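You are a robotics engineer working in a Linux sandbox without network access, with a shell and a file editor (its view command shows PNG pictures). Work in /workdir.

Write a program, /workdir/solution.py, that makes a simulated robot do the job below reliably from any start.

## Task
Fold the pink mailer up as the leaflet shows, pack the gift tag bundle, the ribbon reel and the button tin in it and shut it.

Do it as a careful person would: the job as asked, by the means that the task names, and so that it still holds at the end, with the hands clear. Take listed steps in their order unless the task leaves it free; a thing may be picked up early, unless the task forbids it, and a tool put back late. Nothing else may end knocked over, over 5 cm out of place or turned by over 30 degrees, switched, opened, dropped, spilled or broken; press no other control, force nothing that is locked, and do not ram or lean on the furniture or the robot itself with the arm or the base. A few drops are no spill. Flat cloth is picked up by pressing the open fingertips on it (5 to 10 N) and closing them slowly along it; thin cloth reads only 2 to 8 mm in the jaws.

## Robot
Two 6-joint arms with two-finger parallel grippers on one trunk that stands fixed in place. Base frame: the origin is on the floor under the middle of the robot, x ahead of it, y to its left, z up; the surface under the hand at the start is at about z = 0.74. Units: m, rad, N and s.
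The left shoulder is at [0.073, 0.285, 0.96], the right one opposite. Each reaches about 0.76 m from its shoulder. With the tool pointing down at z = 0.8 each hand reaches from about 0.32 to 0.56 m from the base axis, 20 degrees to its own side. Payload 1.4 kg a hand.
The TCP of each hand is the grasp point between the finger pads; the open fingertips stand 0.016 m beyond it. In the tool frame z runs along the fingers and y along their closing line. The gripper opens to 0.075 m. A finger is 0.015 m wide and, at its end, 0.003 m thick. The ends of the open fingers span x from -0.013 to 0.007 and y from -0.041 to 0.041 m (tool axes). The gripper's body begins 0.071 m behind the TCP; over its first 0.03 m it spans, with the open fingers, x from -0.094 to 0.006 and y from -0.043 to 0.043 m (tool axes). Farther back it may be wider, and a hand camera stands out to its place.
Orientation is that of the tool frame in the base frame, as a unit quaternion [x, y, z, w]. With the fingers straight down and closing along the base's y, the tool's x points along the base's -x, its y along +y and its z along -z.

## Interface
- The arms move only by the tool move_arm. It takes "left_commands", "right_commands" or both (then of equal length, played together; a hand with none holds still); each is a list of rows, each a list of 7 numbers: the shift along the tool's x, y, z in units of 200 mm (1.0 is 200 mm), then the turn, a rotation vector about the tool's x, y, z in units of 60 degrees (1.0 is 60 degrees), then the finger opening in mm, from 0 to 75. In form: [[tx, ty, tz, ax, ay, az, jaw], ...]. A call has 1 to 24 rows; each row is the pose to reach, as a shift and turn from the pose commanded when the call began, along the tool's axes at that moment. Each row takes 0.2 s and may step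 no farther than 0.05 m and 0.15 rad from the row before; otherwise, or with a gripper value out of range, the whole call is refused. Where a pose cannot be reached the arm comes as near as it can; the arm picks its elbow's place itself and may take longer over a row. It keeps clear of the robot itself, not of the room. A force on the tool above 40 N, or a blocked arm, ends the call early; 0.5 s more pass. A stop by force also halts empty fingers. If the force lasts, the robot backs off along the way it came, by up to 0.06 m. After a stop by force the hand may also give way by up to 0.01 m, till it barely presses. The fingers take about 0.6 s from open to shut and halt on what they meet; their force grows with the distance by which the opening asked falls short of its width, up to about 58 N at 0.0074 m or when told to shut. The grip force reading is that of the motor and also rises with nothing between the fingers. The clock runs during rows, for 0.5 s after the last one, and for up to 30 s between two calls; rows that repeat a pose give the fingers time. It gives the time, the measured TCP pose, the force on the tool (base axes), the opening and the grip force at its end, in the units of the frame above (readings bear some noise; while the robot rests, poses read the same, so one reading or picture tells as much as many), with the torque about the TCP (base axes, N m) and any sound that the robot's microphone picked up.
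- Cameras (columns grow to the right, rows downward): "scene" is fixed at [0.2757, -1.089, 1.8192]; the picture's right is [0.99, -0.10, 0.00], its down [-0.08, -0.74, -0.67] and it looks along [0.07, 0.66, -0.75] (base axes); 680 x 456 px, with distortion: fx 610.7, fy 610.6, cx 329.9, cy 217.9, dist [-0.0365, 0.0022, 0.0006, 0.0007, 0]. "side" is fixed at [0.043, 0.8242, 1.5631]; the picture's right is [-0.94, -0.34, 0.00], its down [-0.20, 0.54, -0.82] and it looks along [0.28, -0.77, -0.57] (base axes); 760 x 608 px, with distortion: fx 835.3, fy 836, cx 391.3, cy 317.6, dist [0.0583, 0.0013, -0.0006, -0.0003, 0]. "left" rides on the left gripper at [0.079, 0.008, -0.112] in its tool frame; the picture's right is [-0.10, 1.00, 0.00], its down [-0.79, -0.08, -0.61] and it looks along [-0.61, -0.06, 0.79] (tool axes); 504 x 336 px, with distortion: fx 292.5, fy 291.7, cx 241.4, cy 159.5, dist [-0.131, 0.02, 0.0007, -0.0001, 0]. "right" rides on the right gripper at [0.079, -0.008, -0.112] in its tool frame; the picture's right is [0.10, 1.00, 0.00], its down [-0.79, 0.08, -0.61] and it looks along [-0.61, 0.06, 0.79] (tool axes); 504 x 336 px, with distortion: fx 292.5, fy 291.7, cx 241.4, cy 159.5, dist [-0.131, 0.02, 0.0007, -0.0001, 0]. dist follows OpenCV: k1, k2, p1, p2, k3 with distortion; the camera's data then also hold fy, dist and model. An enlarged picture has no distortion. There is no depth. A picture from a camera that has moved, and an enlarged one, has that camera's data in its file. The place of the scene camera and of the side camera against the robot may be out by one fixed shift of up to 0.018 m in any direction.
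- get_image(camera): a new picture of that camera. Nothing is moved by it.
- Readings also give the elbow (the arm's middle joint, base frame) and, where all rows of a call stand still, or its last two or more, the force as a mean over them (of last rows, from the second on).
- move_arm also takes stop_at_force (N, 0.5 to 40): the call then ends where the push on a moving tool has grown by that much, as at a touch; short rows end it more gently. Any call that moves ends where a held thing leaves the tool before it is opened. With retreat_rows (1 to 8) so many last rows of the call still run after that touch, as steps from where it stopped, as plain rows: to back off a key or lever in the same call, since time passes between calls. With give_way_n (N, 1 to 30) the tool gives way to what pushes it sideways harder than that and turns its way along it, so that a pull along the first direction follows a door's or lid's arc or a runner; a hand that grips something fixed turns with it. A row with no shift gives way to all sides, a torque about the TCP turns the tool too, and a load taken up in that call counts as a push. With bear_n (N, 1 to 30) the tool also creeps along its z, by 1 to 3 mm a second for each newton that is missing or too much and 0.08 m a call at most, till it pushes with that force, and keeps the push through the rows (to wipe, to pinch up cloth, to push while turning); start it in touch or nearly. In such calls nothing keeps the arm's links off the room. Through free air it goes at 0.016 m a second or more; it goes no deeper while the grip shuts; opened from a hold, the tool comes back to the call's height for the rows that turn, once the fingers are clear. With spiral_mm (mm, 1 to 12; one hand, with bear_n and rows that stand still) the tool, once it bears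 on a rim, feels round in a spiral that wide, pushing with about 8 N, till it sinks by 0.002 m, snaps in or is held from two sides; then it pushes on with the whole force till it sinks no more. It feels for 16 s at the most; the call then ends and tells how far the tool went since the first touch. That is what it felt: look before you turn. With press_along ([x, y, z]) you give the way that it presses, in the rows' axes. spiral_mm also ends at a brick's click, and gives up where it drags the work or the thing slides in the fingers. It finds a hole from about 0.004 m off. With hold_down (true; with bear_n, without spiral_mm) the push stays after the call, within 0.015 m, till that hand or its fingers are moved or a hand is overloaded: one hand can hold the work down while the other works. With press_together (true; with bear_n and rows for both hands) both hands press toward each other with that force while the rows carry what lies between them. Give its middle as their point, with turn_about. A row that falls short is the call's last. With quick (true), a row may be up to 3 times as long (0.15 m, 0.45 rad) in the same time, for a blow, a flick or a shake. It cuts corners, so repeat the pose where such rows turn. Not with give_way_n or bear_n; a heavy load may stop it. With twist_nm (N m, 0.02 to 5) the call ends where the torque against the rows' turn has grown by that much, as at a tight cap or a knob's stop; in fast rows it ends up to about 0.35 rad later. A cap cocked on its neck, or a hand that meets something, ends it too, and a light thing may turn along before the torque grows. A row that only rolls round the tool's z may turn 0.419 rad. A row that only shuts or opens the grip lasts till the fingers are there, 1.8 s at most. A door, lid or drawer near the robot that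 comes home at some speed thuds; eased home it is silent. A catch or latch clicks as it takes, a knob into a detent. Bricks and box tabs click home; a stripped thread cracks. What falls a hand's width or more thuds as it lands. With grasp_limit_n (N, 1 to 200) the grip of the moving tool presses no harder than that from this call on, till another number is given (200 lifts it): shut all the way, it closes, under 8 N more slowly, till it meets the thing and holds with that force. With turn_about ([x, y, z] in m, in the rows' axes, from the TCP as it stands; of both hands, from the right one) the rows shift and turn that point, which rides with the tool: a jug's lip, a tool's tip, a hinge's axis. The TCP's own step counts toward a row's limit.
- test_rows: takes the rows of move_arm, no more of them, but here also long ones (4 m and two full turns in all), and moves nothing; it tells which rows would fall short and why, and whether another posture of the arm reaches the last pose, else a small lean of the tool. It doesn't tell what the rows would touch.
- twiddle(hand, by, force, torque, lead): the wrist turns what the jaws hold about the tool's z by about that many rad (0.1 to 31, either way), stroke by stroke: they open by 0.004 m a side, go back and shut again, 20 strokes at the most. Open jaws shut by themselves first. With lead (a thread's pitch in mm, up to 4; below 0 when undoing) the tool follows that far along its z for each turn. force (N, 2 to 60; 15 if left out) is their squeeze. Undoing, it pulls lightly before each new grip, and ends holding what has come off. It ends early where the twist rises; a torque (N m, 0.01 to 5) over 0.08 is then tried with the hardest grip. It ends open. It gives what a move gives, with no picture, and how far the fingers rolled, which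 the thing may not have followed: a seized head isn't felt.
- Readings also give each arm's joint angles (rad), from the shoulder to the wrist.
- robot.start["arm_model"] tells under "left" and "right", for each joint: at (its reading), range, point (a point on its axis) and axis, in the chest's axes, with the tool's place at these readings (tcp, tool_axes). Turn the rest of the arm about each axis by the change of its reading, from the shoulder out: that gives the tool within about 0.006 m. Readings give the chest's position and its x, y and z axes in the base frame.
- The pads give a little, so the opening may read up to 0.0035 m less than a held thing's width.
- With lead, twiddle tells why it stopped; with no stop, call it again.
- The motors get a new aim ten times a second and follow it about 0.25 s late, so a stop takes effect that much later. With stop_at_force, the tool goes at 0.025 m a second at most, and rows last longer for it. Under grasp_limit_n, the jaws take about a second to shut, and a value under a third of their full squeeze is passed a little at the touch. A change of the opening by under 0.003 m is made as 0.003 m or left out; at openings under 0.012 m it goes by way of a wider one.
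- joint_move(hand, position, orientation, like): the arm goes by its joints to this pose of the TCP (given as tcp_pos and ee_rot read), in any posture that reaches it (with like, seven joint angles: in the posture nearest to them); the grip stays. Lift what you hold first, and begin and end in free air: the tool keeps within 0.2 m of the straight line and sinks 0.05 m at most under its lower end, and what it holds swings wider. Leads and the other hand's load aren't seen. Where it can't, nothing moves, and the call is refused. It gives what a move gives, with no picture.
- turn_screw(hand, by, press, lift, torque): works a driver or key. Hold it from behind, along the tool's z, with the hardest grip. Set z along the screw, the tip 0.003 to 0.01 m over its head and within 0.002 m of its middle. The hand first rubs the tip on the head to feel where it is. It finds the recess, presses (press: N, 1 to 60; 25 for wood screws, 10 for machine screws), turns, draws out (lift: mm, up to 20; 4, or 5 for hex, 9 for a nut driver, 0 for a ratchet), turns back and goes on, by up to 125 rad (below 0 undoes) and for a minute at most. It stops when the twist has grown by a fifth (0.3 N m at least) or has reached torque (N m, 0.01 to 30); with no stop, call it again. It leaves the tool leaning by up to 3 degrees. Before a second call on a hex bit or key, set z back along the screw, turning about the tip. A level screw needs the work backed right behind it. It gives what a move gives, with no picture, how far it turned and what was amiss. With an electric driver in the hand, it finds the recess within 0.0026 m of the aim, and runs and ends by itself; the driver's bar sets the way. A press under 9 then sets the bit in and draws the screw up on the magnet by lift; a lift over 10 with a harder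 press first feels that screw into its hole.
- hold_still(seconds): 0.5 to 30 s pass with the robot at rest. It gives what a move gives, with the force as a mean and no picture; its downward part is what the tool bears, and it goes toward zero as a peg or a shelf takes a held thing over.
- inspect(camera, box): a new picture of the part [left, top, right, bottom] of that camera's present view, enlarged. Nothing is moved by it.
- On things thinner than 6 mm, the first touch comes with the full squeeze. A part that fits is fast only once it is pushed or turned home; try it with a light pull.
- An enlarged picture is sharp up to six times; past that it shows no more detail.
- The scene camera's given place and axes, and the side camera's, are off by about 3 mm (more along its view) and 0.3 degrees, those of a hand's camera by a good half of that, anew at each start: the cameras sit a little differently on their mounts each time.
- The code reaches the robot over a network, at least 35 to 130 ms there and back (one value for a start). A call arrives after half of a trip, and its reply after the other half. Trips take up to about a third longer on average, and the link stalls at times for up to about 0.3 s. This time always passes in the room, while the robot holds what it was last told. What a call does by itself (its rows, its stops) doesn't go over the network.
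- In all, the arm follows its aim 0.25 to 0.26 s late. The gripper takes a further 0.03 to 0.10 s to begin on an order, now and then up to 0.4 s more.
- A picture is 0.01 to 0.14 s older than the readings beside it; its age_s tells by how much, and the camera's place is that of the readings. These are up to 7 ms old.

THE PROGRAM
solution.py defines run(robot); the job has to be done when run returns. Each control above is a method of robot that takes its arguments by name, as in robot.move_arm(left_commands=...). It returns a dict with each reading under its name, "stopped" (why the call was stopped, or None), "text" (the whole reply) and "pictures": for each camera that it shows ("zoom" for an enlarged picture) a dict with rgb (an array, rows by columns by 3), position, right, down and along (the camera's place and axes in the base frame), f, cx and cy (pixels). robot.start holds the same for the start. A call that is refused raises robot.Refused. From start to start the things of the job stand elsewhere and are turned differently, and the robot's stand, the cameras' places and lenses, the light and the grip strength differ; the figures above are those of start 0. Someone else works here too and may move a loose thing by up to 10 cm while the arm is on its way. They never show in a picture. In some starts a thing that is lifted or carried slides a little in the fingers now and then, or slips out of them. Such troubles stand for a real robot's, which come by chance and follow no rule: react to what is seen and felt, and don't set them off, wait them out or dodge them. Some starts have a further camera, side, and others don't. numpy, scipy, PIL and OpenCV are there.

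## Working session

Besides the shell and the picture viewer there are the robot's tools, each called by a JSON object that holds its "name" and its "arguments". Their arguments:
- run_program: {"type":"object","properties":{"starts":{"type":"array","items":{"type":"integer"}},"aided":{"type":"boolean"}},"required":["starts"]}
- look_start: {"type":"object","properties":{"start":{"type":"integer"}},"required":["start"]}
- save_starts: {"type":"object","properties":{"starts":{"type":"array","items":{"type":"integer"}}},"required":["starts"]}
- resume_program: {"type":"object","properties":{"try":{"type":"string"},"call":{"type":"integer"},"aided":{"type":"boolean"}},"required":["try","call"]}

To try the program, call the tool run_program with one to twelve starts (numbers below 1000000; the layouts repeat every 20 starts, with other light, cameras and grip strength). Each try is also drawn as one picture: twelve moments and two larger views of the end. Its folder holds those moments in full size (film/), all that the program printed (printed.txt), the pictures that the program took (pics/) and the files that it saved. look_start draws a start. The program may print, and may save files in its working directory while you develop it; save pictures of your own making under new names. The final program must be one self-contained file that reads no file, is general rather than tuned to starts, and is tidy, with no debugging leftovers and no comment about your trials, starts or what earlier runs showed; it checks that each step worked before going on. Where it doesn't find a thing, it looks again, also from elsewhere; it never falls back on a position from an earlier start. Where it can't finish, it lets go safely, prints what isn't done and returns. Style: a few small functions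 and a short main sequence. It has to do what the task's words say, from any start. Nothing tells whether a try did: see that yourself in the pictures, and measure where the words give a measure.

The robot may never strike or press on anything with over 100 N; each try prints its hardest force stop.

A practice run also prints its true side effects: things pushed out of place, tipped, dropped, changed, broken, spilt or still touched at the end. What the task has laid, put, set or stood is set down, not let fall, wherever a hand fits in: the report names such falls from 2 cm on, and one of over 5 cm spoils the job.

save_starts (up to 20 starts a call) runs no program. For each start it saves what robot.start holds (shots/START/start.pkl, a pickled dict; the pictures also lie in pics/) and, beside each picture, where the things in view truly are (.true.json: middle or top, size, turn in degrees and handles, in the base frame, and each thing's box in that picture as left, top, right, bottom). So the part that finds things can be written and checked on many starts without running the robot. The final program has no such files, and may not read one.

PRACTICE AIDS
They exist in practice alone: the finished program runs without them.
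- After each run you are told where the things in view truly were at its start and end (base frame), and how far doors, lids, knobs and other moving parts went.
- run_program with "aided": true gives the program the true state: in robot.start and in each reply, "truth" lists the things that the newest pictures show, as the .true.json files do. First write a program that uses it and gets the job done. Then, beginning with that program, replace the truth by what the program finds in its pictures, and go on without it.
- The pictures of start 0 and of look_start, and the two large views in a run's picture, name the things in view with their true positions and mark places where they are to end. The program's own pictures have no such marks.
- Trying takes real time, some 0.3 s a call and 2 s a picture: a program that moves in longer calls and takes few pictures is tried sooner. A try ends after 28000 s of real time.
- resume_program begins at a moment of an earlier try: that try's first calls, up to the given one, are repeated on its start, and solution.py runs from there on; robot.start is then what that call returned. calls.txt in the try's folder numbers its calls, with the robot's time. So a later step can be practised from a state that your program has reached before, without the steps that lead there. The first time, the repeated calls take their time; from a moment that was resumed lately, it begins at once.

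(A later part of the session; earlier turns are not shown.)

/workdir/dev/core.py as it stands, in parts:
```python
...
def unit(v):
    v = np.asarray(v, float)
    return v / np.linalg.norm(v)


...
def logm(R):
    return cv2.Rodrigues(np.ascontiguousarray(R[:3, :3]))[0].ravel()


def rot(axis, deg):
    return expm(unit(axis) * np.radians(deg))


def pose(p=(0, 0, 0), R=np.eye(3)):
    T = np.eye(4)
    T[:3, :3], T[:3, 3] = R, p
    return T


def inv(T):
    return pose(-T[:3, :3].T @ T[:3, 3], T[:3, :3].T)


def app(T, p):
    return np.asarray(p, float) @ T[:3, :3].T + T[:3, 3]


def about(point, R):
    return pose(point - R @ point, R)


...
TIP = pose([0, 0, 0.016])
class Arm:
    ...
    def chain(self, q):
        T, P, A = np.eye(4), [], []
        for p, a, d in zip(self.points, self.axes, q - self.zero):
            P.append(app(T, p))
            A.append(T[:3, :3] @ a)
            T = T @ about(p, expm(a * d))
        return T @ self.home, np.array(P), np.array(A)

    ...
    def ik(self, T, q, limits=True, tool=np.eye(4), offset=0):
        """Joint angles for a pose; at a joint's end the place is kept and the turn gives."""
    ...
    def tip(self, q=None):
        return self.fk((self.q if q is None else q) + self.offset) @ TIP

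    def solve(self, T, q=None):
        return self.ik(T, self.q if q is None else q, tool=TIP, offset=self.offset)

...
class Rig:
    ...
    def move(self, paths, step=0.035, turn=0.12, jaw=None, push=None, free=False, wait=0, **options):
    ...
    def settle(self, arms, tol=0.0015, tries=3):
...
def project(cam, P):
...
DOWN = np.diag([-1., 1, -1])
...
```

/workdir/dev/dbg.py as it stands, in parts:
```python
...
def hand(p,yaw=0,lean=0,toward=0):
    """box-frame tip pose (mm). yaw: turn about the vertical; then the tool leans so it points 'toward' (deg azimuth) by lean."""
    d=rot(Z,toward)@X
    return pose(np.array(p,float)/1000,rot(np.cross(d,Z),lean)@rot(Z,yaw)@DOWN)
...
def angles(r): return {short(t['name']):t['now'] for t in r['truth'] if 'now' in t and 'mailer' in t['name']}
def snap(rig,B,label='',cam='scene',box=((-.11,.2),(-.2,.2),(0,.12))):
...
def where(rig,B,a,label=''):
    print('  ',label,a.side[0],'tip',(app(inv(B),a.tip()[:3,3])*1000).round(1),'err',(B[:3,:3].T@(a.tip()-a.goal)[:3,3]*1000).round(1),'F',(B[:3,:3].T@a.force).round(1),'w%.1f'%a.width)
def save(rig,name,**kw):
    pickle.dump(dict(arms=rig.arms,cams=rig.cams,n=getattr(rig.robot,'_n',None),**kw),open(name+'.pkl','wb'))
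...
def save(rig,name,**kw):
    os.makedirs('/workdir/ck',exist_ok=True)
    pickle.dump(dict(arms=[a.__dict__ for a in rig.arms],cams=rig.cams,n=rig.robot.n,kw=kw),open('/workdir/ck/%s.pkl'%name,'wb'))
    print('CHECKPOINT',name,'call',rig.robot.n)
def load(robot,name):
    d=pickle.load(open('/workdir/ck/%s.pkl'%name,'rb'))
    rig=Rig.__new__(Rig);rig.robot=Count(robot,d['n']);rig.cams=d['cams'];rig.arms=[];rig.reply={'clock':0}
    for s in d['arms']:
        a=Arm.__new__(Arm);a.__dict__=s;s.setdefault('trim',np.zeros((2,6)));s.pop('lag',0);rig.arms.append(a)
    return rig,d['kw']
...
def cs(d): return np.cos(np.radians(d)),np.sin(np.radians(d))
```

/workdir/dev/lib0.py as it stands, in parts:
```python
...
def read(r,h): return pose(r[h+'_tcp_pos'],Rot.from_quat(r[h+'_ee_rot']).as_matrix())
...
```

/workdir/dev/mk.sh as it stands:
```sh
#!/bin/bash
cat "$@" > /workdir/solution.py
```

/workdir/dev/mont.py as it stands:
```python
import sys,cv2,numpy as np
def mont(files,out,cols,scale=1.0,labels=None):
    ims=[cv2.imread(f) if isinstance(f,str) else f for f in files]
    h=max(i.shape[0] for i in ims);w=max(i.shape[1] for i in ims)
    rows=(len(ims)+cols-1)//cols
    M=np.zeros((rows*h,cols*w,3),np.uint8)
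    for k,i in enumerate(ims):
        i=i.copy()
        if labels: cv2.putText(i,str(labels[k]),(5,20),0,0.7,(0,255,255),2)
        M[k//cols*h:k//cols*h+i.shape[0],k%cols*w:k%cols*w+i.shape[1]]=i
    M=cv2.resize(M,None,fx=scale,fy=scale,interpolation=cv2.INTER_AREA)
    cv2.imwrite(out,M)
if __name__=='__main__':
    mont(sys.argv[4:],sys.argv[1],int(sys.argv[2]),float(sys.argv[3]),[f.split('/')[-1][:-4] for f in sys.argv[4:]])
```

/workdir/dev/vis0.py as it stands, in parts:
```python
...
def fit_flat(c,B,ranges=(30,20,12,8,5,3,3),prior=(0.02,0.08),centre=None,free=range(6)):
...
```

View /workdir/v/rect.png

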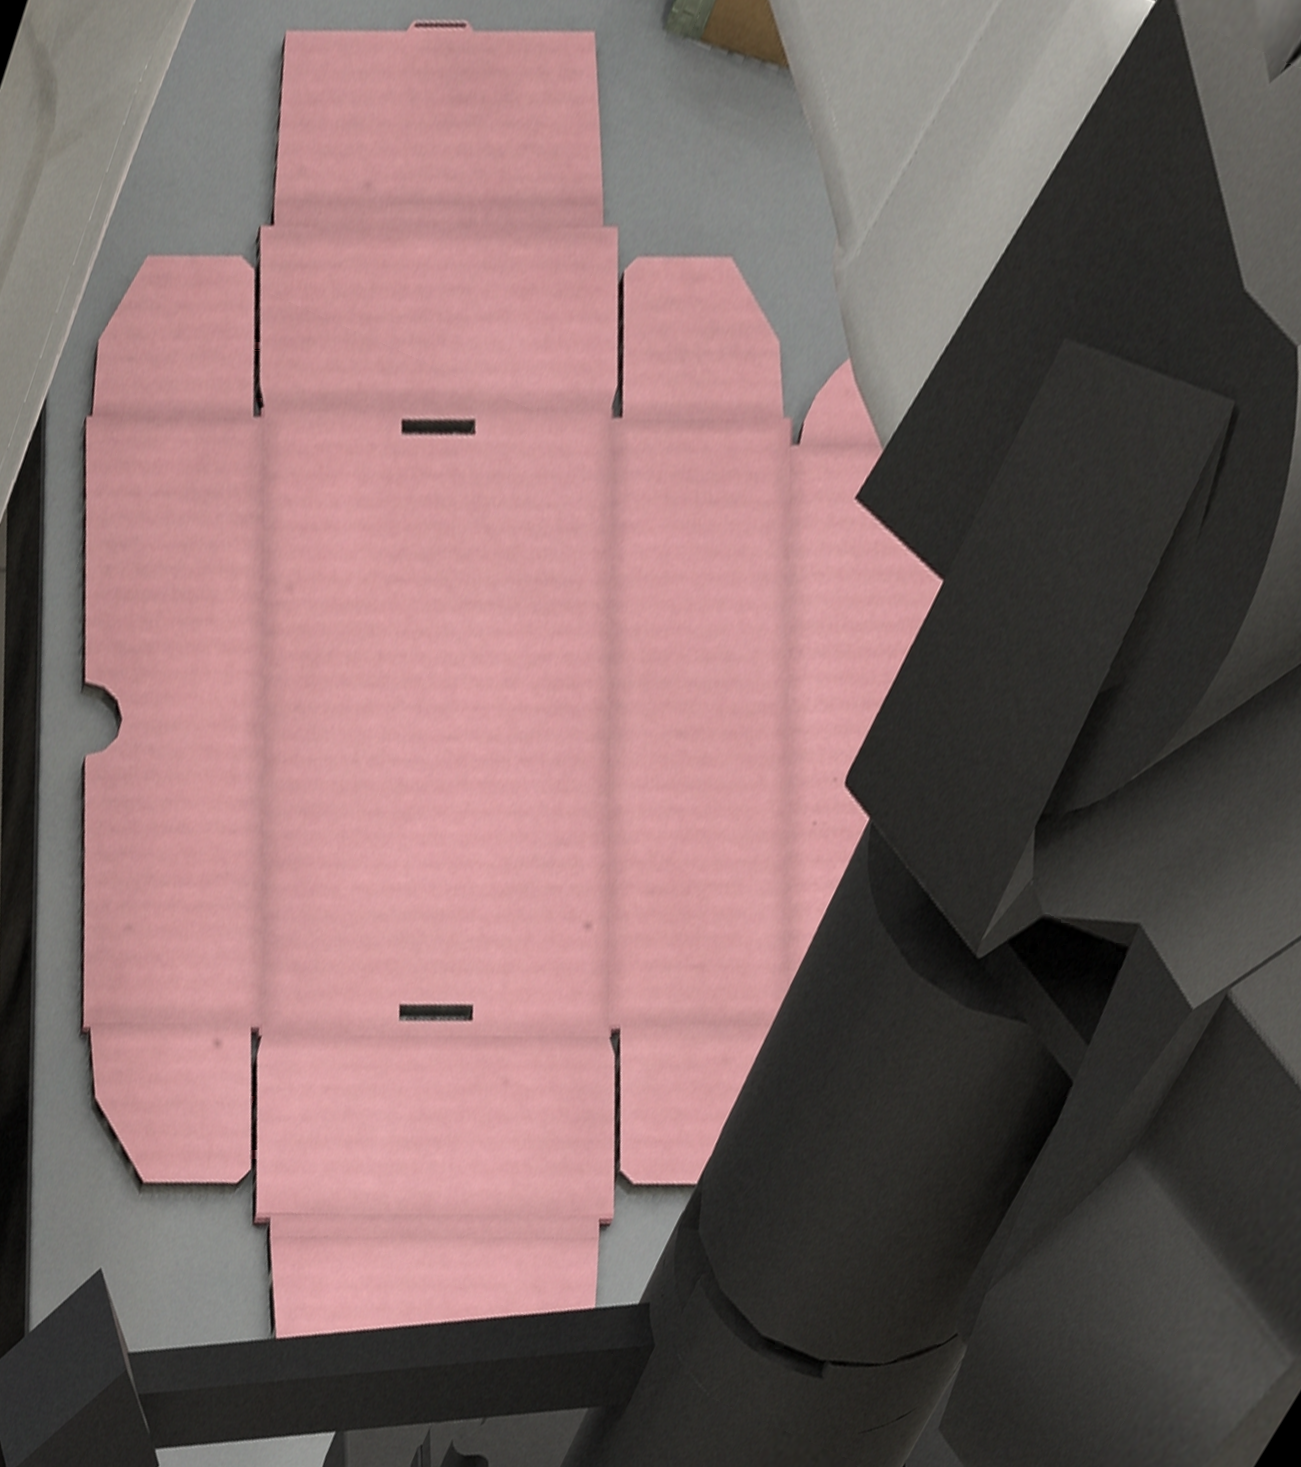

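```bash
cd /workdir; cat > dev/e8.py <<'EOF'
def run(robot):
    rig,kw=load(robot,'cal1');B=kw['B'];L,R=rig.arms;RB=B[:3,:3]
    HL=lambda z:B@hand([15,10,z],-90,25,-90)
    w=24
    FR=lambda u,z,lean=12:B@hand([u,-30,z],90,lean,0)@pose([0,-w/2000,0])
    print((inv(B)@FR(0,0))[:3,3])
    rig.move({L:HL(60),R:FR(-113,60)},jaw={L:30,R:w},free=True)
    rig.move({L:HL(20),R:FR(-113,20)},free=True)
    rig.settle([L,R])
    rig.move({L:HL(2),R:FR(-113,0)},step=0.008)
    rig.move({L:HL(2)},push={L:-12*Z});where(rig,B,L)
    bx=dict(cam='right')
    def rep(l):
        where(rig,B,R,l);print('      cmd-tip',(B[:3,:3].T@(R.tip(R.qc)-R.tip())[:3,3]*1000).round(1),'dq',np.degrees(R.qc-R.q).round(1))
    N=7
    rig.move({R:FR(-104,0)},step=0.003,push={R:RB@[N,0,0]});rep('edge')
    arc=lambda a:FR(-51.3-53*cs(a)[0],53*cs(a)[1])
    def push(T):
        p=app(inv(B),(T@pose([0,w/2000,0]))[:3,3]);r=unit([-.0513-p[0],0,-p[2]]);return RB@(N*r+1.5*np.array([-r[2],0,r[0]]))
    rig.move({R:[arc(a) for a in np.arange(5,71,5)]},push={R:push});rep(70)
    snap(rig,B,70,**bx)
    rig.move({R:FR(-90,80)})
    snap(rig,B,'rel',**bx);snap(rig,B,'rel','side')
    save(rig,'f1',B=B)
EOF
dev/mk.sh dev/core.py dev/vis0.py dev/dbg.py dev/e8.py
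```

```text
(no output)
```

{"name": "resume_program", "arguments": {"try": "009_start1", "call": 9, "aided": true}}

```text
start 1: the program ran to its end; ended at 19 s after 13 calls; force stops 0; side effects: mailer is still touched; mailer front is still touched; picture: runs/015_start1/film.png
truly, at the start (base frame, m): pink mailer middle [0.405, -0.036, 0.741], turned -103.0 degrees; gift tag bundle middle [0.417, 0.226, 0.748], turned -166.0 degrees; pink mailer inside top [0.409, -0.037, 0.743], turned -103.0 degrees; ribbon reel middle [0.456, -0.34, 0.748], turned -132.0 degrees; button tin middle [0.591, -0.317, 0.748], turned 127.0 degrees; pink mailer front wall middle [0.329, -0.019, 0.741], turned to 0.0 degrees (shut 90.0, open 0.0); pink mailer right inner wall middle [0.366, -0.211, 0.741], turned to 0.0 degrees (shut 90.0, open 0.0); pink mailer left front ear middle [0.354, 0.09, 0.741], turned to -0.0 degrees (shut 90.0, open 0.0); pink mailer right wall top middle [0.372, -0.183, 0.741], turned to -0.0 degrees (shut 90.0, open 0.0); pink mailer right outer wall middle [0.379, -0.154, 0.741], turned to -0.0 degrees (shut 90.0, open 0.0); pink mailer right front ear middle [0.306, -0.129, 0.741], turned to -0.0 degrees (shut 90.0, open 0.0); pink mailer left outer wall middle [0.431, 0.081, 0.741], turned to -0.0 degrees (shut 90.0, open 0.0); pink mailer right back ear middle [0.455, -0.163, 0.741], turned to 0.0 degrees (shut 90.0, open 0.0); pink mailer left wall top middle [0.437, 0.11, 0.741], turned to -0.0 degrees (shut 90.0, open 0.0); pink mailer left inner wall middle [0.444, 0.138, 0.741], turned to -0.0 degrees (shut 90.0, open 0.0); pink mailer right lid wing middle [0.534, -0.169, 0.741], turned to 0.0 degrees (shut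 90.0, open 0.0)
truly, at the end (base frame, m): pink mailer middle [0.408, -0.036, 0.741], turned -102.0 degrees; gift tag bundle middle [0.417, 0.226, 0.748], turned -166.0 degrees; pink mailer inside top [0.412, -0.037, 0.743], turned -102.0 degrees; ribbon reel middle [0.456, -0.34, 0.748], turned -132.0 degrees; button tin middle [0.591, -0.317, 0.748], turned 127.0 degrees; pink mailer front wall middle [0.332, -0.02, 0.742], turned to 0.1 degrees (shut 90.0, open 0.0); pink mailer right front ear middle [0.31, -0.13, 0.742], turned to 0.0 degrees (shut 90.0, open 0.0); pink mailer back wall middle [0.484, -0.053, 0.742], turned to 0.1 degrees (shut 90.0, open 0.0); pink mailer left outer wall middle [0.433, 0.081, 0.742], turned to 0.2 degrees (shut 90.0, open 0.0); pink mailer left back ear middle [0.506, 0.058, 0.742], turned to 0.0 degrees (shut 90.0, open 0.0); pink mailer right outer wall middle [0.383, -0.154, 0.741], turned to 0.0 degrees (shut 90.0, open 0.0); pink mailer left front ear middle [0.356, 0.089, 0.742], turned to 0.0 degrees (shut 90.0, open 0.0); pink mailer left wall top middle [0.439, 0.11, 0.742], turned to -0.0 degrees (shut 90.0, open 0.0); pink mailer right wall top middle [0.377, -0.183, 0.742], turned to -0.0 degrees (shut 90.0, open 0.0); pink mailer lid middle [0.559, -0.068, 0.742], turned to 0.0 degrees (shut 90.0, open 0.0); pink mailer right back ear middle [0.46, -0.162, 0.742], turned to 0.0 degrees (shut 90.0, open 0.0)
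truly, parts that move: pink mailer front wall turns from 90 (shut) to 0 (open) degrees: 0 at the start, 0 to 0.1 on the way, 0.1 at the end; pink mailer right inner wall turns from 90 (shut) to 0 (open) degrees: 0 at the start, 0 to 0 on the way, 0 at the end; pink mailer left front ear turns from 90 (shut) to 0 (open) degrees: -0 at the start, -0 to -0 on the way, 0 at the end; pink mailer right wall top turns from 90 (shut) to 0 (open) degrees: -0 at the start, -0 to -0 on the way, -0 at the end; pink mailer right outer wall turns from 90 (shut) to 0 (open) degrees: -0 at the start, -0 to -0 on the way, 0 at the end; pink mailer right front ear turns from 90 (shut) to 0 (open) degrees: -0 at the start, -0 to -0 on the way, 0 at the end; pink mailer left outer wall turns from 90 (shut) to 0 (open) degrees: -0 at the start, -0 to 0.2 on the way, 0.2 at the end; pink mailer right back ear turns from 90 (shut) to 0 (open) degrees: 0 at the start, 0 to 0 on the way, 0 at the end
[ 0.01 -0.03  0.  ]
STOP None [('left hand out of reach, approached as far as the arm can', 'row 3 (row 3: the arm would meet the other arm; short by 0.015 m and 0.052 rad)')]
STOP stopped in row 2 (left hand): the arm was blocked (forearm on the other arm); the commanded pose is now the measured one []
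    l tip [13.2 11.1  2.3] err [-1.8  1.1  0.3] F [-7.4  3.1 15.1] w29.6
STOP None [('right hand out of reach, approached as far as the arm can', 'row 4 (row 4: the arm would meet the other arm; short by 0.003 m and 0.0 rad)')]
   edge r tip [-94.2 -42.2   2.7] err [ -1.9 -12.2   0.2] F [-12.6  -6.1   3.2] w24.6
      cmd-tip [0. 0. 0.] dq [0. 0. 0. 0. 0. 0.]
STOP None [('right hand out of reach, approached as far as the arm can', 'row 1 (row 1: the arm would meet the other arm; short by 0.031 m and 0.105 rad)')]
   70 r tip [-93.9 -41.8   2.8] err [-36.2 -11.8 -49.5] F [-12.7  -6.2   3. ] w24.6
      cmd-tip [0. 0. 0.] dq [0. 0. 0. 0. 0. 0.]
[70] t=18 box [3. 1. 1.] yaw 1 tilt 0 
STOP None [('right hand out of reach, approached as far as the arm can', 'row 1 (row 1: the arm would meet the other arm; short by 0.042 m and 0.035 rad)')]
[rel] t=19 box [3. 1. 1.] yaw 1 tilt 0 
[rel] t=19 box [3. 1. 1.] yaw 1 tilt 0 
CHECKPOINT f1 call 22
```

```bash
cd /workdir; ls runs/015_start1/film runs/015_start1/pics; python3 - <<'EOF'
import cv2,glob
f=sorted(glob.glob('runs/015_start1/film/*'));print([cv2.imread(x).shape for x in f[-3:]])
EOF
python3 dev/mont.py v/a.png 2 0.9 $(ls runs/015_start1/film/* | tail -2) $(ls runs/015_start1/pics/*zoom*.png | tail -1)
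```

```text
runs/015_start1/film:
00_7s.png
01_7s.png
02_13s.png
03_13s.png
04_13s.png
05_13s.png
06_19s.png
07_19s.png
08_19s.png
09_19s.png
10_19s.png
11_19s.png

runs/015_start1/pics:
012_right.json
012_right.png
023_right.json
023_right.png
026_right.json
026_right.png
027_zoom.json
027_zoom.png
[(400, 640, 3), (400, 640, 3), (400, 640, 3)]
```

View /workdir/v/a.png

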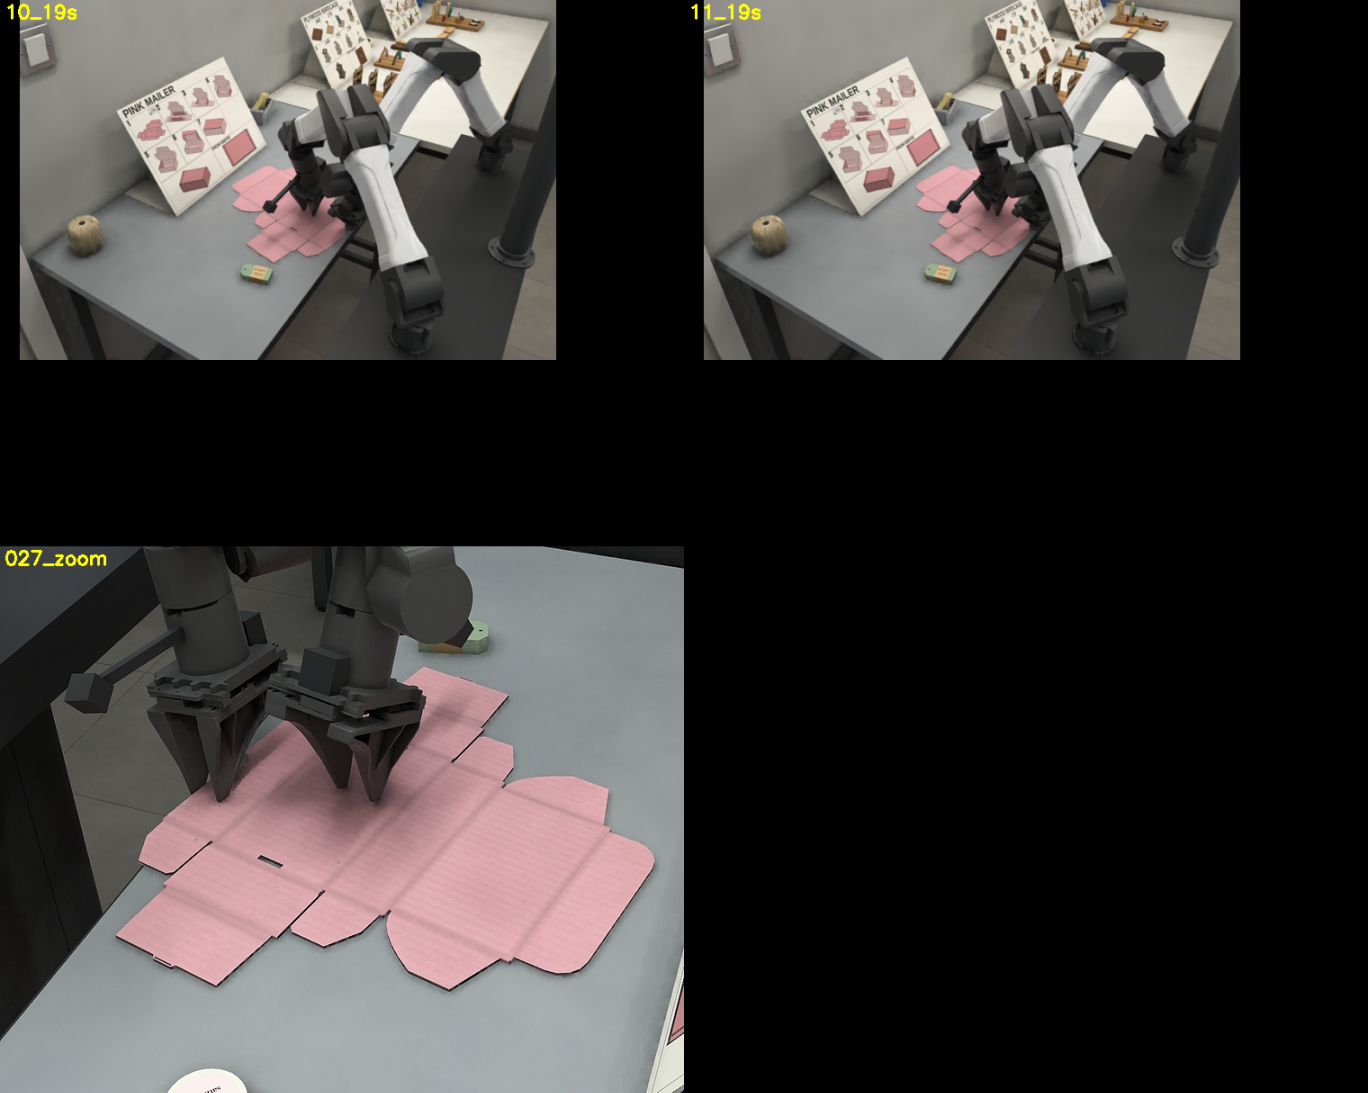

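```bash
cd /workdir; cat runs/015_start1/pics/027_zoom.json; cat > dev/geo.py <<'EOF'
def line(a,b,r,n): return [[*(np.array(a,float)+(np.array(b,float)-a)*s),r] for s in np.linspace(0,1,n)]
def tool_spheres(jaw,sign):
    """spheres in the TIP frame, mm"""
    S=[]
    for s in(1,-1):
        for z in(0,4,9,15,22,30,38,47,56,66,76):
            t=3+z*0.29;r=t/2;y=s*(jaw/2+r);back=-4-z*0.5-max(0,z-30)*0.9
            S+=line([4-r if z else 2.5,y,-z-(r if z==0 else 0)],[min(back+r,4-r),y,-z-(r if z==0 else 0)],r,2+int(z/18))
    for x in(-80,-56,-32,-8):
        for y in(-29,0,29): S.append([x,y,-101,15])
    S+=line([-44,0,-135],[-44,0,-165],30,2)+[[-88,0,-135,16]]+line([-10,0,-152],[85,8*sign,-140],7,7)+[[88,8*sign,-139,18]]
    return np.array(S)/1000
def spheres(a,q,jaw):
    T,P,A=a.chain(q);T=T@TIP;S=tool_spheres(jaw,a.sign);S[:,:3]=app(T,S[:,:3])
    W=app(T,[-.044,0,-.184])
    up=A[4]*np.sign(A[4]@(P[3]-W))
    E=line(W,W+up*0.07,0.033,3)+line(W+up*.07-A[3]*.02,W+up*.07+A[3]*.02,.034,2)+line(W+up*.07,W+up*.07+(P[2]-P[3])*0.85,.033,7)
    return np.vstack([S,E]),len(S)
def clearance(S1,S2):
    D=np.linalg.norm(S1[:,None,:3]-S2[None,:,:3],axis=2)-S1[:,None,3]-S2[None,:,3]
    i,j=np.unravel_index(D.argmin(),D.shape);return D[i,j],i,j
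EOF
cat > dev/b2.py <<'EOF'
for f in('core','vis0','dbg','geo'): exec(open('dev/%s.py'%f).read())
import json
rig,kw=load(type('R',(),dict(start=None,Refused=None))(),'f1')
c=json.load(open('runs/015_start1/pics/027_zoom.json'));c={k:np.array(v) for k,v in c.items() if k in('position','right','down','along','f','cx','cy')}
im=cv2.imread('runs/015_start1/pics/027_zoom.png');B=kw['B']@pose([.003,.001,0],rot(Z,1))
c['rgb']=im[...,::-1];B2,good,r=fit_flat(c,B,free=range(3));sh=(B2-B)[:3,3];print(sh)
im=cv2.resize(im,None,fx=1.5,fy=1.5)
im=np.clip(255*(im/255.)**0.6,0,255).astype(np.uint8)
SS=[]
for a in rig.arms:
    S,n=spheres(a,a.q+a.offset,a.width);SS.append(spheres(a,a.q,a.width)[0]);print(np.degrees(a.q),a.chain(a.q)[1]*1000)
    for s in S:
        u=project(c,s[:3]+sh)*1.5;d=(s[:3]-c['position'])@c['along'];cv2.circle(im,tuple(int(x) for x in u),int(1.5*s[3]*c['f']/d),(0,255,0) if a.sign>0 else (0,255,255),1)
print(clearance(*SS),n)
cv2.imwrite('v/a.png',im[:520,:850])
EOF
python3 dev/b2.py
```

```text
{"position": [0.742, -0.6959, 1.3479], "right": [0.9437, 0.3309, 0.0], "down": [0.2015, -0.5748, -0.7931], "along": [-0.2624, 0.7484, -0.6091], "f": 1306.5, "cx": 504.3, "cy": 245.5, "age_s": 0.046}[-0.    0.01  0.  ]
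[ 38.11  53.22  78.11  37.21  66.31 -61.68] [[  60.    299.9   919.1 ]
 [  75.76  287.56  960.  ]
 [ 242.06  157.05 1118.06]
 [ 418.04   19.07 1001.32]
 [ 460.04  -13.88  936.65]
 [ 425.9    -5.12  897.08]]
[ 55.94  36.01 112.5   23.61 103.72 -21.71] [[  60.   -300.1   919.1 ]
 [  71.17 -283.46  960.  ]
 [ 158.14 -154.94 1173.6 ]
 [ 258.39   -6.5   995.94]
 [ 286.04   34.24  928.11]
 [ 273.7     1.04  888.75]]
(np.float64(0.03331225300638277), np.int64(108), np.int64(102)) 99
```

View /workdir/v/a.png

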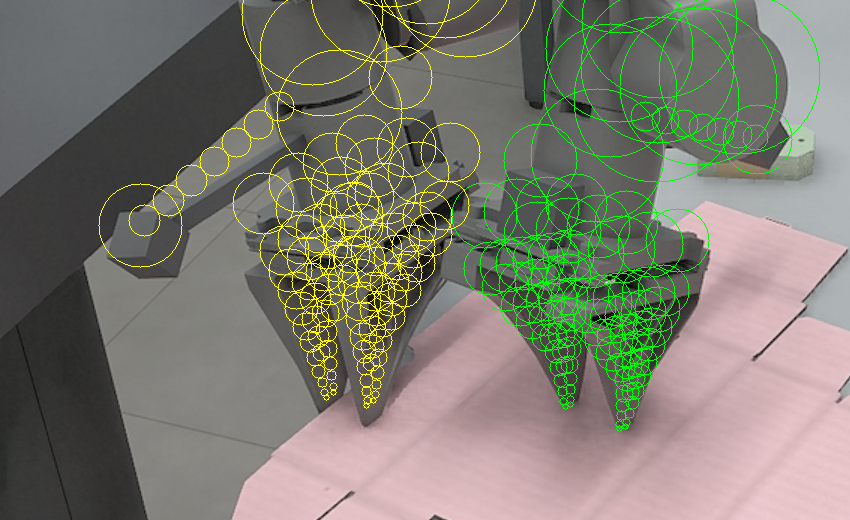

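```bash
cd /workdir; cat > dev/e9.py <<'EOF'
def run(robot):
    rig,kw=load(robot,'cal1');B=kw['B'];L,R=rig.arms
    rig.move({L:pose([.3,.33,.95],DOWN)},free=True)
    c=rig.cams['side'];p=np.array([.46,-.17,.80]);mid=p+[0,0,.08]
    ray=unit(mid-c['position']);down=unit(-Z+ray*ray[2])
    for k,y in enumerate((ray,np.cross(ray,down),-np.cross(ray,down))):
        T=pose(p,np.c_[np.cross(y,down),y,down])
        q,e=R.solve(T);print(k,np.degrees(q),e)
        if e[1]>0.15: continue
        rig.move({R:T},jaw={R:40},free=True)
        u=project(c,app(R.tip(),[-.01,0,-.11]))
        r=rig.robot.inspect(camera='side',box=[int(u[0]-170),int(max(0,u[1]-170)),int(u[0]+170),int(u[1]+170)])
        pickle.dump((r['pictures']['zoom'],R.tip(),R.q+R.offset),open('g%d.pkl'%k,'wb'))
EOF
dev/mk.sh dev/core.py dev/vis0.py dev/dbg.py dev/e9.py
```

```text
(no output)
```

{"name": "resume_program", "arguments": {"try": "009_start1", "call": 9}}

```text
start 1: the program crashed; ended at 17 s after 5 calls; force stops 0; side effects: none; picture: runs/016_start1/film.png
truly, at the start (base frame, m): pink mailer middle [0.405, -0.036, 0.741], turned -103.0 degrees; gift tag bundle middle [0.417, 0.226, 0.748], turned -166.0 degrees; pink mailer inside top [0.409, -0.037, 0.743], turned -103.0 degrees; ribbon reel middle [0.456, -0.34, 0.748], turned -132.0 degrees; button tin middle [0.591, -0.317, 0.748], turned 127.0 degrees; pink mailer front wall middle [0.329, -0.019, 0.741], turned to 0.0 degrees (shut 90.0, open 0.0); pink mailer right inner wall middle [0.366, -0.211, 0.741], turned to 0.0 degrees (shut 90.0, open 0.0); pink mailer left front ear middle [0.354, 0.09, 0.741], turned to -0.0 degrees (shut 90.0, open 0.0); pink mailer right wall top middle [0.372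, -0.183, 0.741], turned to -0.0 degrees (shut 90.0, open 0.0); pink mailer right outer wall middle [0.379, -0.154, 0.741], turned to -0.0 degrees (shut 90.0, open 0.0); pink mailer right front ear middle [0.306, -0.129, 0.741], turned to -0.0 degrees (shut 90.0, open 0.0); pink mailer left outer wall middle [0.431, 0.081, 0.741], turned to -0.0 degrees (shut 90.0, open 0.0); pink mailer right back ear middle [0.455, -0.163, 0.741], turned to 0.0 degrees (shut 90.0, open 0.0); pink mailer left wall top middle [0.437, 0.11, 0.741], turned to -0.0 degrees (shut 90.0, open 0.0); pink mailer left inner wall middle [0.444, 0.138, 0.741], turned to -0.0 degrees (shut 90.0, open 0.0); pink mailer right lid wing middle [0.534, -0.169, 0.741], turned to 0.0 degrees (shut 90.0, open 0.0)
truly, at the end (base frame, m): pink mailer middle [0.405, -0.036, 0.741], turned -103.0 degrees; gift tag bundle middle [0.417, 0.226, 0.748], turned -166.0 degrees; pink mailer inside top [0.409, -0.037, 0.743], turned -103.0 degrees; ribbon reel middle [0.456, -0.34, 0.748], turned -132.0 degrees; button tin middle [0.591, -0.317, 0.748], turned 127.0 degrees; pink mailer right back ear middle [0.455, -0.163, 0.741], turned to 0.0 degrees (shut 90.0, open 0.0); pink mailer right lid wing middle [0.534, -0.169, 0.741], turned to 0.0 degrees (shut 90.0, open 0.0); pink mailer right outer wall middle [0.379, -0.154, 0.741], turned to -0.0 degrees (shut 90.0, open 0.0); pink mailer right wall top middle [0.372, -0.183, 0.741], turned to -0.0 degrees (shut 90.0, open 0.0); pink mailer right inner wall middle [0.366, -0.211, 0.741], turned to 0.0 degrees (shut 90.0, open 0.0); pink mailer back wall middle [0.481, -0.053, 0.741], turned to -0.0 degrees (shut 90.0, open 0.0); pink mailer lid middle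 [0.556, -0.07, 0.741], turned to -0.0 degrees (shut 90.0, open 0.0); pink mailer right front ear middle [0.306, -0.129, 0.741], turned to -0.0 degrees (shut 90.0, open 0.0); pink mailer tuck flap middle [0.627, -0.086, 0.741], turned to -0.0 degrees (shut 90.0, open 0.0); pink mailer front wall middle [0.329, -0.019, 0.741], turned to 0.0 degrees (shut 90.0, open 0.0); pink mailer left lid wing middle [0.578, 0.028, 0.741], turned to 0.0 degrees (shut 90.0, open 0.0)
truly, parts that move: pink mailer front wall turns from 90 (shut) to 0 (open) degrees: 0 at the start, 0 to 0 on the way, 0 at the end; pink mailer right inner wall turns from 90 (shut) to 0 (open) degrees: 0 at the start, 0 to 0 on the way, 0 at the end; pink mailer left front ear turns from 90 (shut) to 0 (open) degrees: -0 at the start, -0 to -0 on the way, -0 at the end; pink mailer right wall top turns from 90 (shut) to 0 (open) degrees: -0 at the start, -0 to -0 on the way, -0 at the end; pink mailer right outer wall turns from 90 (shut) to 0 (open) degrees: -0 at the start, -0 to -0 on the way, -0 at the end; pink mailer right front ear turns from 90 (shut) to 0 (open) degrees: -0 at the start, -0 to -0 on the way, -0 at the end; pink mailer left outer wall turns from 90 (shut) to 0 (open) degrees: -0 at the start, -0 to -0 on the way, -0 at the end; pink mailer right back ear turns from 90 (shut) to 0 (open) degrees: 0 at the start, 0 to 0 on the way, 0 at the end
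0 [ 34.42  50.59  77.91  49.87 129.13   7.71] (np.float64(2.8203929158609222e-08), np.float64(0.0))
1 [ 39.63  46.66  92.7   43.03 128.61 -75.74] (np.float64(1.5833948748567354e-08), np.float64(0.0))
2 [ 30.14  37.3   95.56  42.17 129.28  92.28] (np.float64(1.0968783805936184e-06), np.float64(3.304466132248307e-05))
Traceback (most recent call last):
  File "solution.py", line 387, in run
    rig.move({R:T},jaw={R:40},free=True)
    ~~~~~~~~^^^^^^^^^^^^^^^^^^^^^^^^^^^^
  File "solution.py", line 220, in move
    commands[a] = a.plan(p, [F(T) if callable(F) else F for T in p])
                  ~~~~~~^^^^^^^^^^^^^^^^^^^^^^^^^^^^^^^^^^^^^^^^^^^^
  File "solution.py", line 158, in plan
    raise Failed('%s hand cannot reach %s' % (self.side, T[:3, 3]) + ' %s %s' % (np.degrees(q), e))
<run_path>.Failed: right hand cannot reach [ 0.46 -0.17  0.8 ] [  43.15   64.28   73.37   79.63  142.99 -113.42] (np.float64(0.0008990789336606245), np.float64(0.6031709483621295))
```

```bash
cd /workdir; cat > dev/b3.py <<'EOF'
for f in('core','vis0','dbg','geo'): exec(open('dev/%s.py'%f).read())
out=[]
for k in(0,1):
    c,T,q=pickle.load(open('runs/016_start1/g%d.pkl'%k,'rb'))
    a,z=np.meshgrid(np.arange(-130,130,.4),np.arange(-290,20,.4))
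    P=np.stack([a,0*a,z],-1) if k==0 else np.stack([0*a-20,a,z],-1)
    u=project(c,app(T,P/1000)).astype(np.float32)
    im=cv2.remap(c['rgb'][...,::-1].copy(),u[...,0],u[...,1],1);im=np.clip(255*(im/200.)**0.6,0,255).astype(np.uint8)
    for g in range(-120,130,20): cv2.line(im,(int((g+130)/.4),0),(int((g+130)/.4),12),(0,255,255));cv2.putText(im,str(g),(int((g+130)/.4)-12,25),0,.35,(0,255,255))
    for g in range(-280,20,20):
        cv2.putText(im,str(g),(0,int((g+290)/.4)+4),0,.4,(0,255,255))
        for h in range(-120,130,20): cv2.circle(im,(int((h+130)/.4),int((g+290)/.4)),1,(0,255,0),-1)
    out.append(im)
cv2.imwrite('v/a.png',np.hstack(out))
EOF
python3 dev/b3.py
```

```text
(no output)
```

View /workdir/v/a.png

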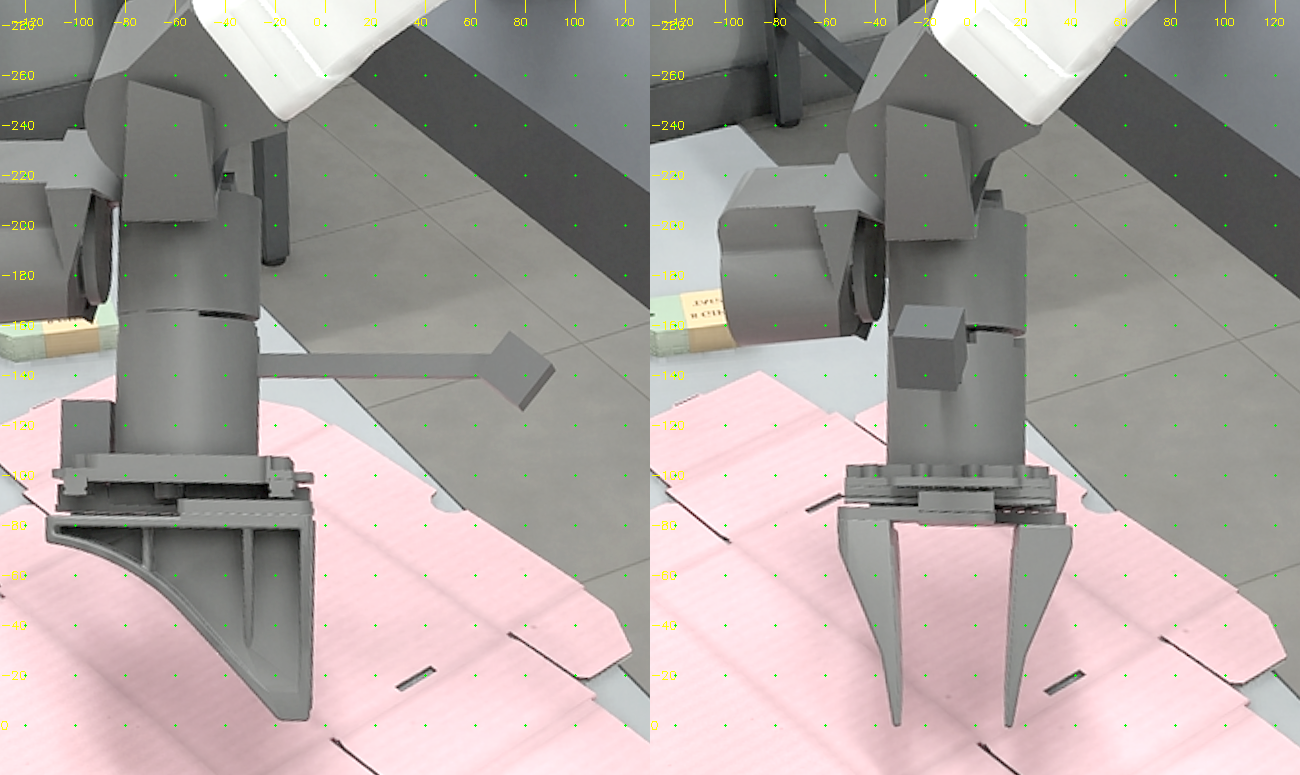

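```bash
cd /workdir
cat > dev/box.py <<'EOF'
def mirrored(half):
    return half + [(u, -v) for u, v in half[::-1]]


CARD = 0.003
PANELS = {
    'base': (None, (0, 0), (1, 0), mirrored([(-51.3, 93.2), (51.3, 93.2)])),
    'front': ('base', (-51.3, 0), (-1, 0), mirrored([(-94.2, 0), (-95.6, 5.3), (-99.4, 9.1), (-104.7, 10.5), (-104.7, 91), (-51.3, 91)])[:-1]),
    'back': ('base', (51.3, 0), (1, 0), mirrored([(51.3, 91), (104.7, 91)])),
    'lid': ('back', (104.7, 0), (1, 0), mirrored([(104.7, 83), (205, 83)])),
    'flap': ('lid', (204, 0), (1, 0), mirrored([(204, 78), (230, 78), (241, 75), (249, 67), (252, 56)]))}
for tag, s in (('L', 1), ('R', -1)):
    ear = [(102.2, 90), (100.5, 112.7), (86, 138), (57.3, 138), (54.3, 134.3), (54.3, 90)]
    for name, parent, hinge, outline in (
            ('front ear', 'front', 90, [(-u, v) for u, v in ear]),
            ('back ear', 'back', 90, ear),
            ('outer', 'base', 93.2, [(-53.2, 93.2), (-53.2, 146.3), (53.2, 146.3), (53.2, 93.2)]),
            ('top', 'outer' + tag, 146.3, [(-49, 146.3), (-49, 153.3), (49, 153.3), (49, 146.3)]),
            ('inner', 'top' + tag, 153.3, [(-49, 153.3), (-46, 204.7), (46, 204.7), (49, 153.3)]),
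            ('wing', 'lid', 82, [(108.7, 82), (111, 94.3), (119, 105), (133.8, 116.5), (150, 125.8), (183.5, 125.8), (198, 82)])):
        PANELS[name + tag] = (parent, (0, s * hinge), (0, s), [(u, s * v) for u, v in outline])


def frames(angles):
    """Where each panel's flat coordinates lie in the base panel's frame, for these hinge angles (degrees)."""
    F = {'base': np.eye(4)}
    for name, (parent, hinge, out, _) in list(PANELS.items())[1:]:
        F[name] = F[parent] @ about(np.r_[hinge, 1.5] / 1000, rot(np.cross([*out, 0], Z), angles.get(name, 0)))
    return F
EOF
cat > dev/geo.py <<'EOF'
def line(a,b,r,n): return [[*(np.array(a,float)+(np.array(b,float)-a)*s),r] for s in np.linspace(0,1,n)]
def tool_spheres(jaw,sign):
    S=[]
    for s in(1,-1):
        for z in(1.5,5,9,14,20,27,35,44,54,64,73):
            r=np.interp(z,[0,28,55,75],[3,6.5,15,22])/2;back=np.interp(z,[0,28,55,66,73],[-7.5,-31,-55,-70,-98]);y=s*(jaw/2+r)
            S+=line([6-r,y,-z],[back+r,y,-z],r,int((6-back)/(2.2*r))+2)
    nf=len(S)
    for x in(-82,-57,-31,-6):
        for y in(-30,0,30): S.append([x,y,-95,13])
    S+=line([-44,0,-125],[-44,0,-195],29,4)+[[-84,0,-118,15]]+line([-10,0,-144],[80,8*sign,-144],6,8)+[[88,8*sign,-142,17]]
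    return np.array(S)/1000,nf
def spheres(a,q,jaw):
    T,P,A=a.chain(q);T=T@TIP;S,nf=tool_spheres(jaw,a.sign);S[:,:3]=app(T,S[:,:3])
    W=app(T,[-.044,0,-.184]);out=A[4]*np.sign(A[4]@(P[4]-W))
    f=unit(P[2]-P[3])
    E=line(W+out*.045,W+out*.075,0.03,2)+line(P[3]-A[3]*.012,P[3]+A[3]*.012,.034,2)+line(P[3]+f*.04,P[2],.035,7)
    lab=['finger']*nf+['rail']*12+['cyl']*5+['cam']*9+['j5']*2+['j4']*2+['fore']*7
    return np.vstack([S,E]),lab
def clearance(S1,S2):
    D=np.linalg.norm(S1[:,None,:3]-S2[None,:,:3],axis=2)-S1[:,None,3]-S2[None,:,3]
    i,j=np.unravel_index(D.argmin(),D.shape);return D[i,j],i,j
def panel_dist(S,B,ang):
    out={}
    for n,F in frames(ang).items():
        p=app(inv(B@F),S[:,:3])*1000;poly=np.array(PANELS[n][3],np.float32)
        d=np.array([max(0,-cv2.pointPolygonTest(poly,(float(a),float(b)),True)) for a,b in p[:,:2]])
        out[n]=np.hypot(d,p[:,2]-1.5)-1.5-S[:,3]*1000
    return out
def check(rig,B,poses,ang={},label='',near=12):
    """poses {arm:(T,jaw)}"""
    SS={};s=label
    for a,(T,jaw) in poses.items():
        q,e=a.ik(T,np.radians([-40*a.sign,50,90,40,90,0]),tool=TIP);S,lab=spheres(a,q,jaw);SS[a]=S
        s+=' | %s'%a.side[0].upper()
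        if e[0]>.001 or e[1]>.02: s+=' UNREACH(%.0fmm %.0fdeg)'%(e[0]*1e3,np.degrees(e[1]))
        m=np.degrees(np.minimum(q-a.range[:,0],a.range[:,1]-q));
        if m.min()<18: s+=' J%d:%.0f'%(m.argmin()+1,m.min())
        h=(S[:,2]-S[:,3]-.74)*1000;h[:lab.index('rail')//2][:8]=99;k=[i for i in range(len(S)) if lab[i]!='finger'];i=k[h[k].argmin()]
        if h[i]<30: s+=' table:%s %.0f'%(lab[i],h[i])
        d=(np.hypot(np.maximum(S[:,0]-.15,0),np.maximum(np.abs(S[:,2]-.895)-.025,0))-S[:,3])*1000
        if d.min()<35: s+=' slab:%s %.0f'%(lab[d.argmin()],d.min())
        for n,d in panel_dist(S,B,ang).items():
            i=d.argmin()
            if d[i]<near: s+=' %s:%s@%.0f %.0f'%(n,lab[i],-1000*app(inv(T),S[i,:3])[2],d[i])
    if len(SS)==2:
        d,i,j=clearance(*SS.values());s+=' || arms %.0f %s/%s'%(d*1000,lab[i],lab[j])
    print(s)
EOF
cat > dev/off.py <<'EOF'
for f in('core','vis0','box','dbg','geo'): exec(open('/workdir/dev/%s.py'%f).read())
class FakeRobot:
    start=pickle.load(open('/workdir/shots/1/start.pkl','rb'));Refused=None
rig=Rig(FakeRobot);L,R=rig.arms
EOF
cat > dev/b2.py <<'EOF'
exec(open('dev/off.py').read())
r2,kw=load(FakeRobot,'f1')
SS=[spheres(a,a.q,a.width) for a in r2.arms];d,i,j=clearance(SS[0][0],SS[1][0]);print(d,SS[0][1][i],SS[0][1][j])
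SS=[spheres(a,a.q+a.offset,a.width) for a in r2.arms];d,i,j=clearance(SS[0][0],SS[1][0]);print(d,SS[0][1][i],SS[0][1][j])
for B in(kw['B'],pose([.34,0,.74]),pose([.5,0,.74])):
  for u,z,a in((-105,0,0),(-45,50,70)):
    check(rig,B,{L:(B@hand([20,55,3],0,35,-50),0),R:(B@hand([u,-50,z],90,12,0)@pose([0,-.012,0]),24)},{'front':a})
EOF
python3 dev/b2.py
```

```text
0.050336434321364185 rail rail
0.04136304274710649 fore j4
 | L base:finger@2 -3 | R front:finger@2 -1 || arms 39 j4/j5
 | L base:finger@2 -3 | R || arms 17 j4/j5
 | L base:finger@1 -3 | R slab:cyl 29 front:finger@1 -1 || arms 46 j4/j5
 | L base:finger@1 -3 | R || arms 25 rail/finger
 | L base:finger@1 -3 | R front:finger@2 -1 || arms 44 j4/j5
 | L base:finger@1 -3 | R || arms 25 rail/finger
```

```bash
cd /workdir; cat > dev/e9.py <<'EOF'
def run(robot):
    rig,kw=load(robot,'cal1');L,R=rig.arms;B=pose([.40,0,.74]);rs=np.random.RandomState(0);out=[]
    rig.move({R:B@hand([0,-230,120],0,10,30)},free=True)
    for yaw,lean,tw in((0,35,-50),(-60,25,-40),(0,40,-90)):
        rig.move({L:B@hand([10,20,25],yaw,lean,tw)},jaw={L:0},free=True)
        for k in range(16):
            y,l,t=rs.choice([0,0,45,90]),rs.uniform(0,40),rs.uniform(0,100);u,z=rs.uniform(-100,60),rs.uniform(10,70)
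            Ts=[B@hand([u,v,z],y,l,t)@inv(TIP) for v in np.linspace(-190,40,24)]
            rows=[[*map(float,(inv(R.cmd)@T)[:3,3]/.2),*map(float,logm(inv(R.cmd)@T)/np.radians(60)),R.jaw] for T in Ts]
            r=robot.test_rows(right_commands=rows)
            out.append((L.q,Ts,r['text']))
            if k<2: print(r['text'][:500])
    pickle.dump(out,open('tr.pkl','wb'));print(R.jaw)
EOF
dev/mk.sh dev/core.py dev/vis0.py dev/dbg.py dev/e9.py
```

```text
(no output)
```

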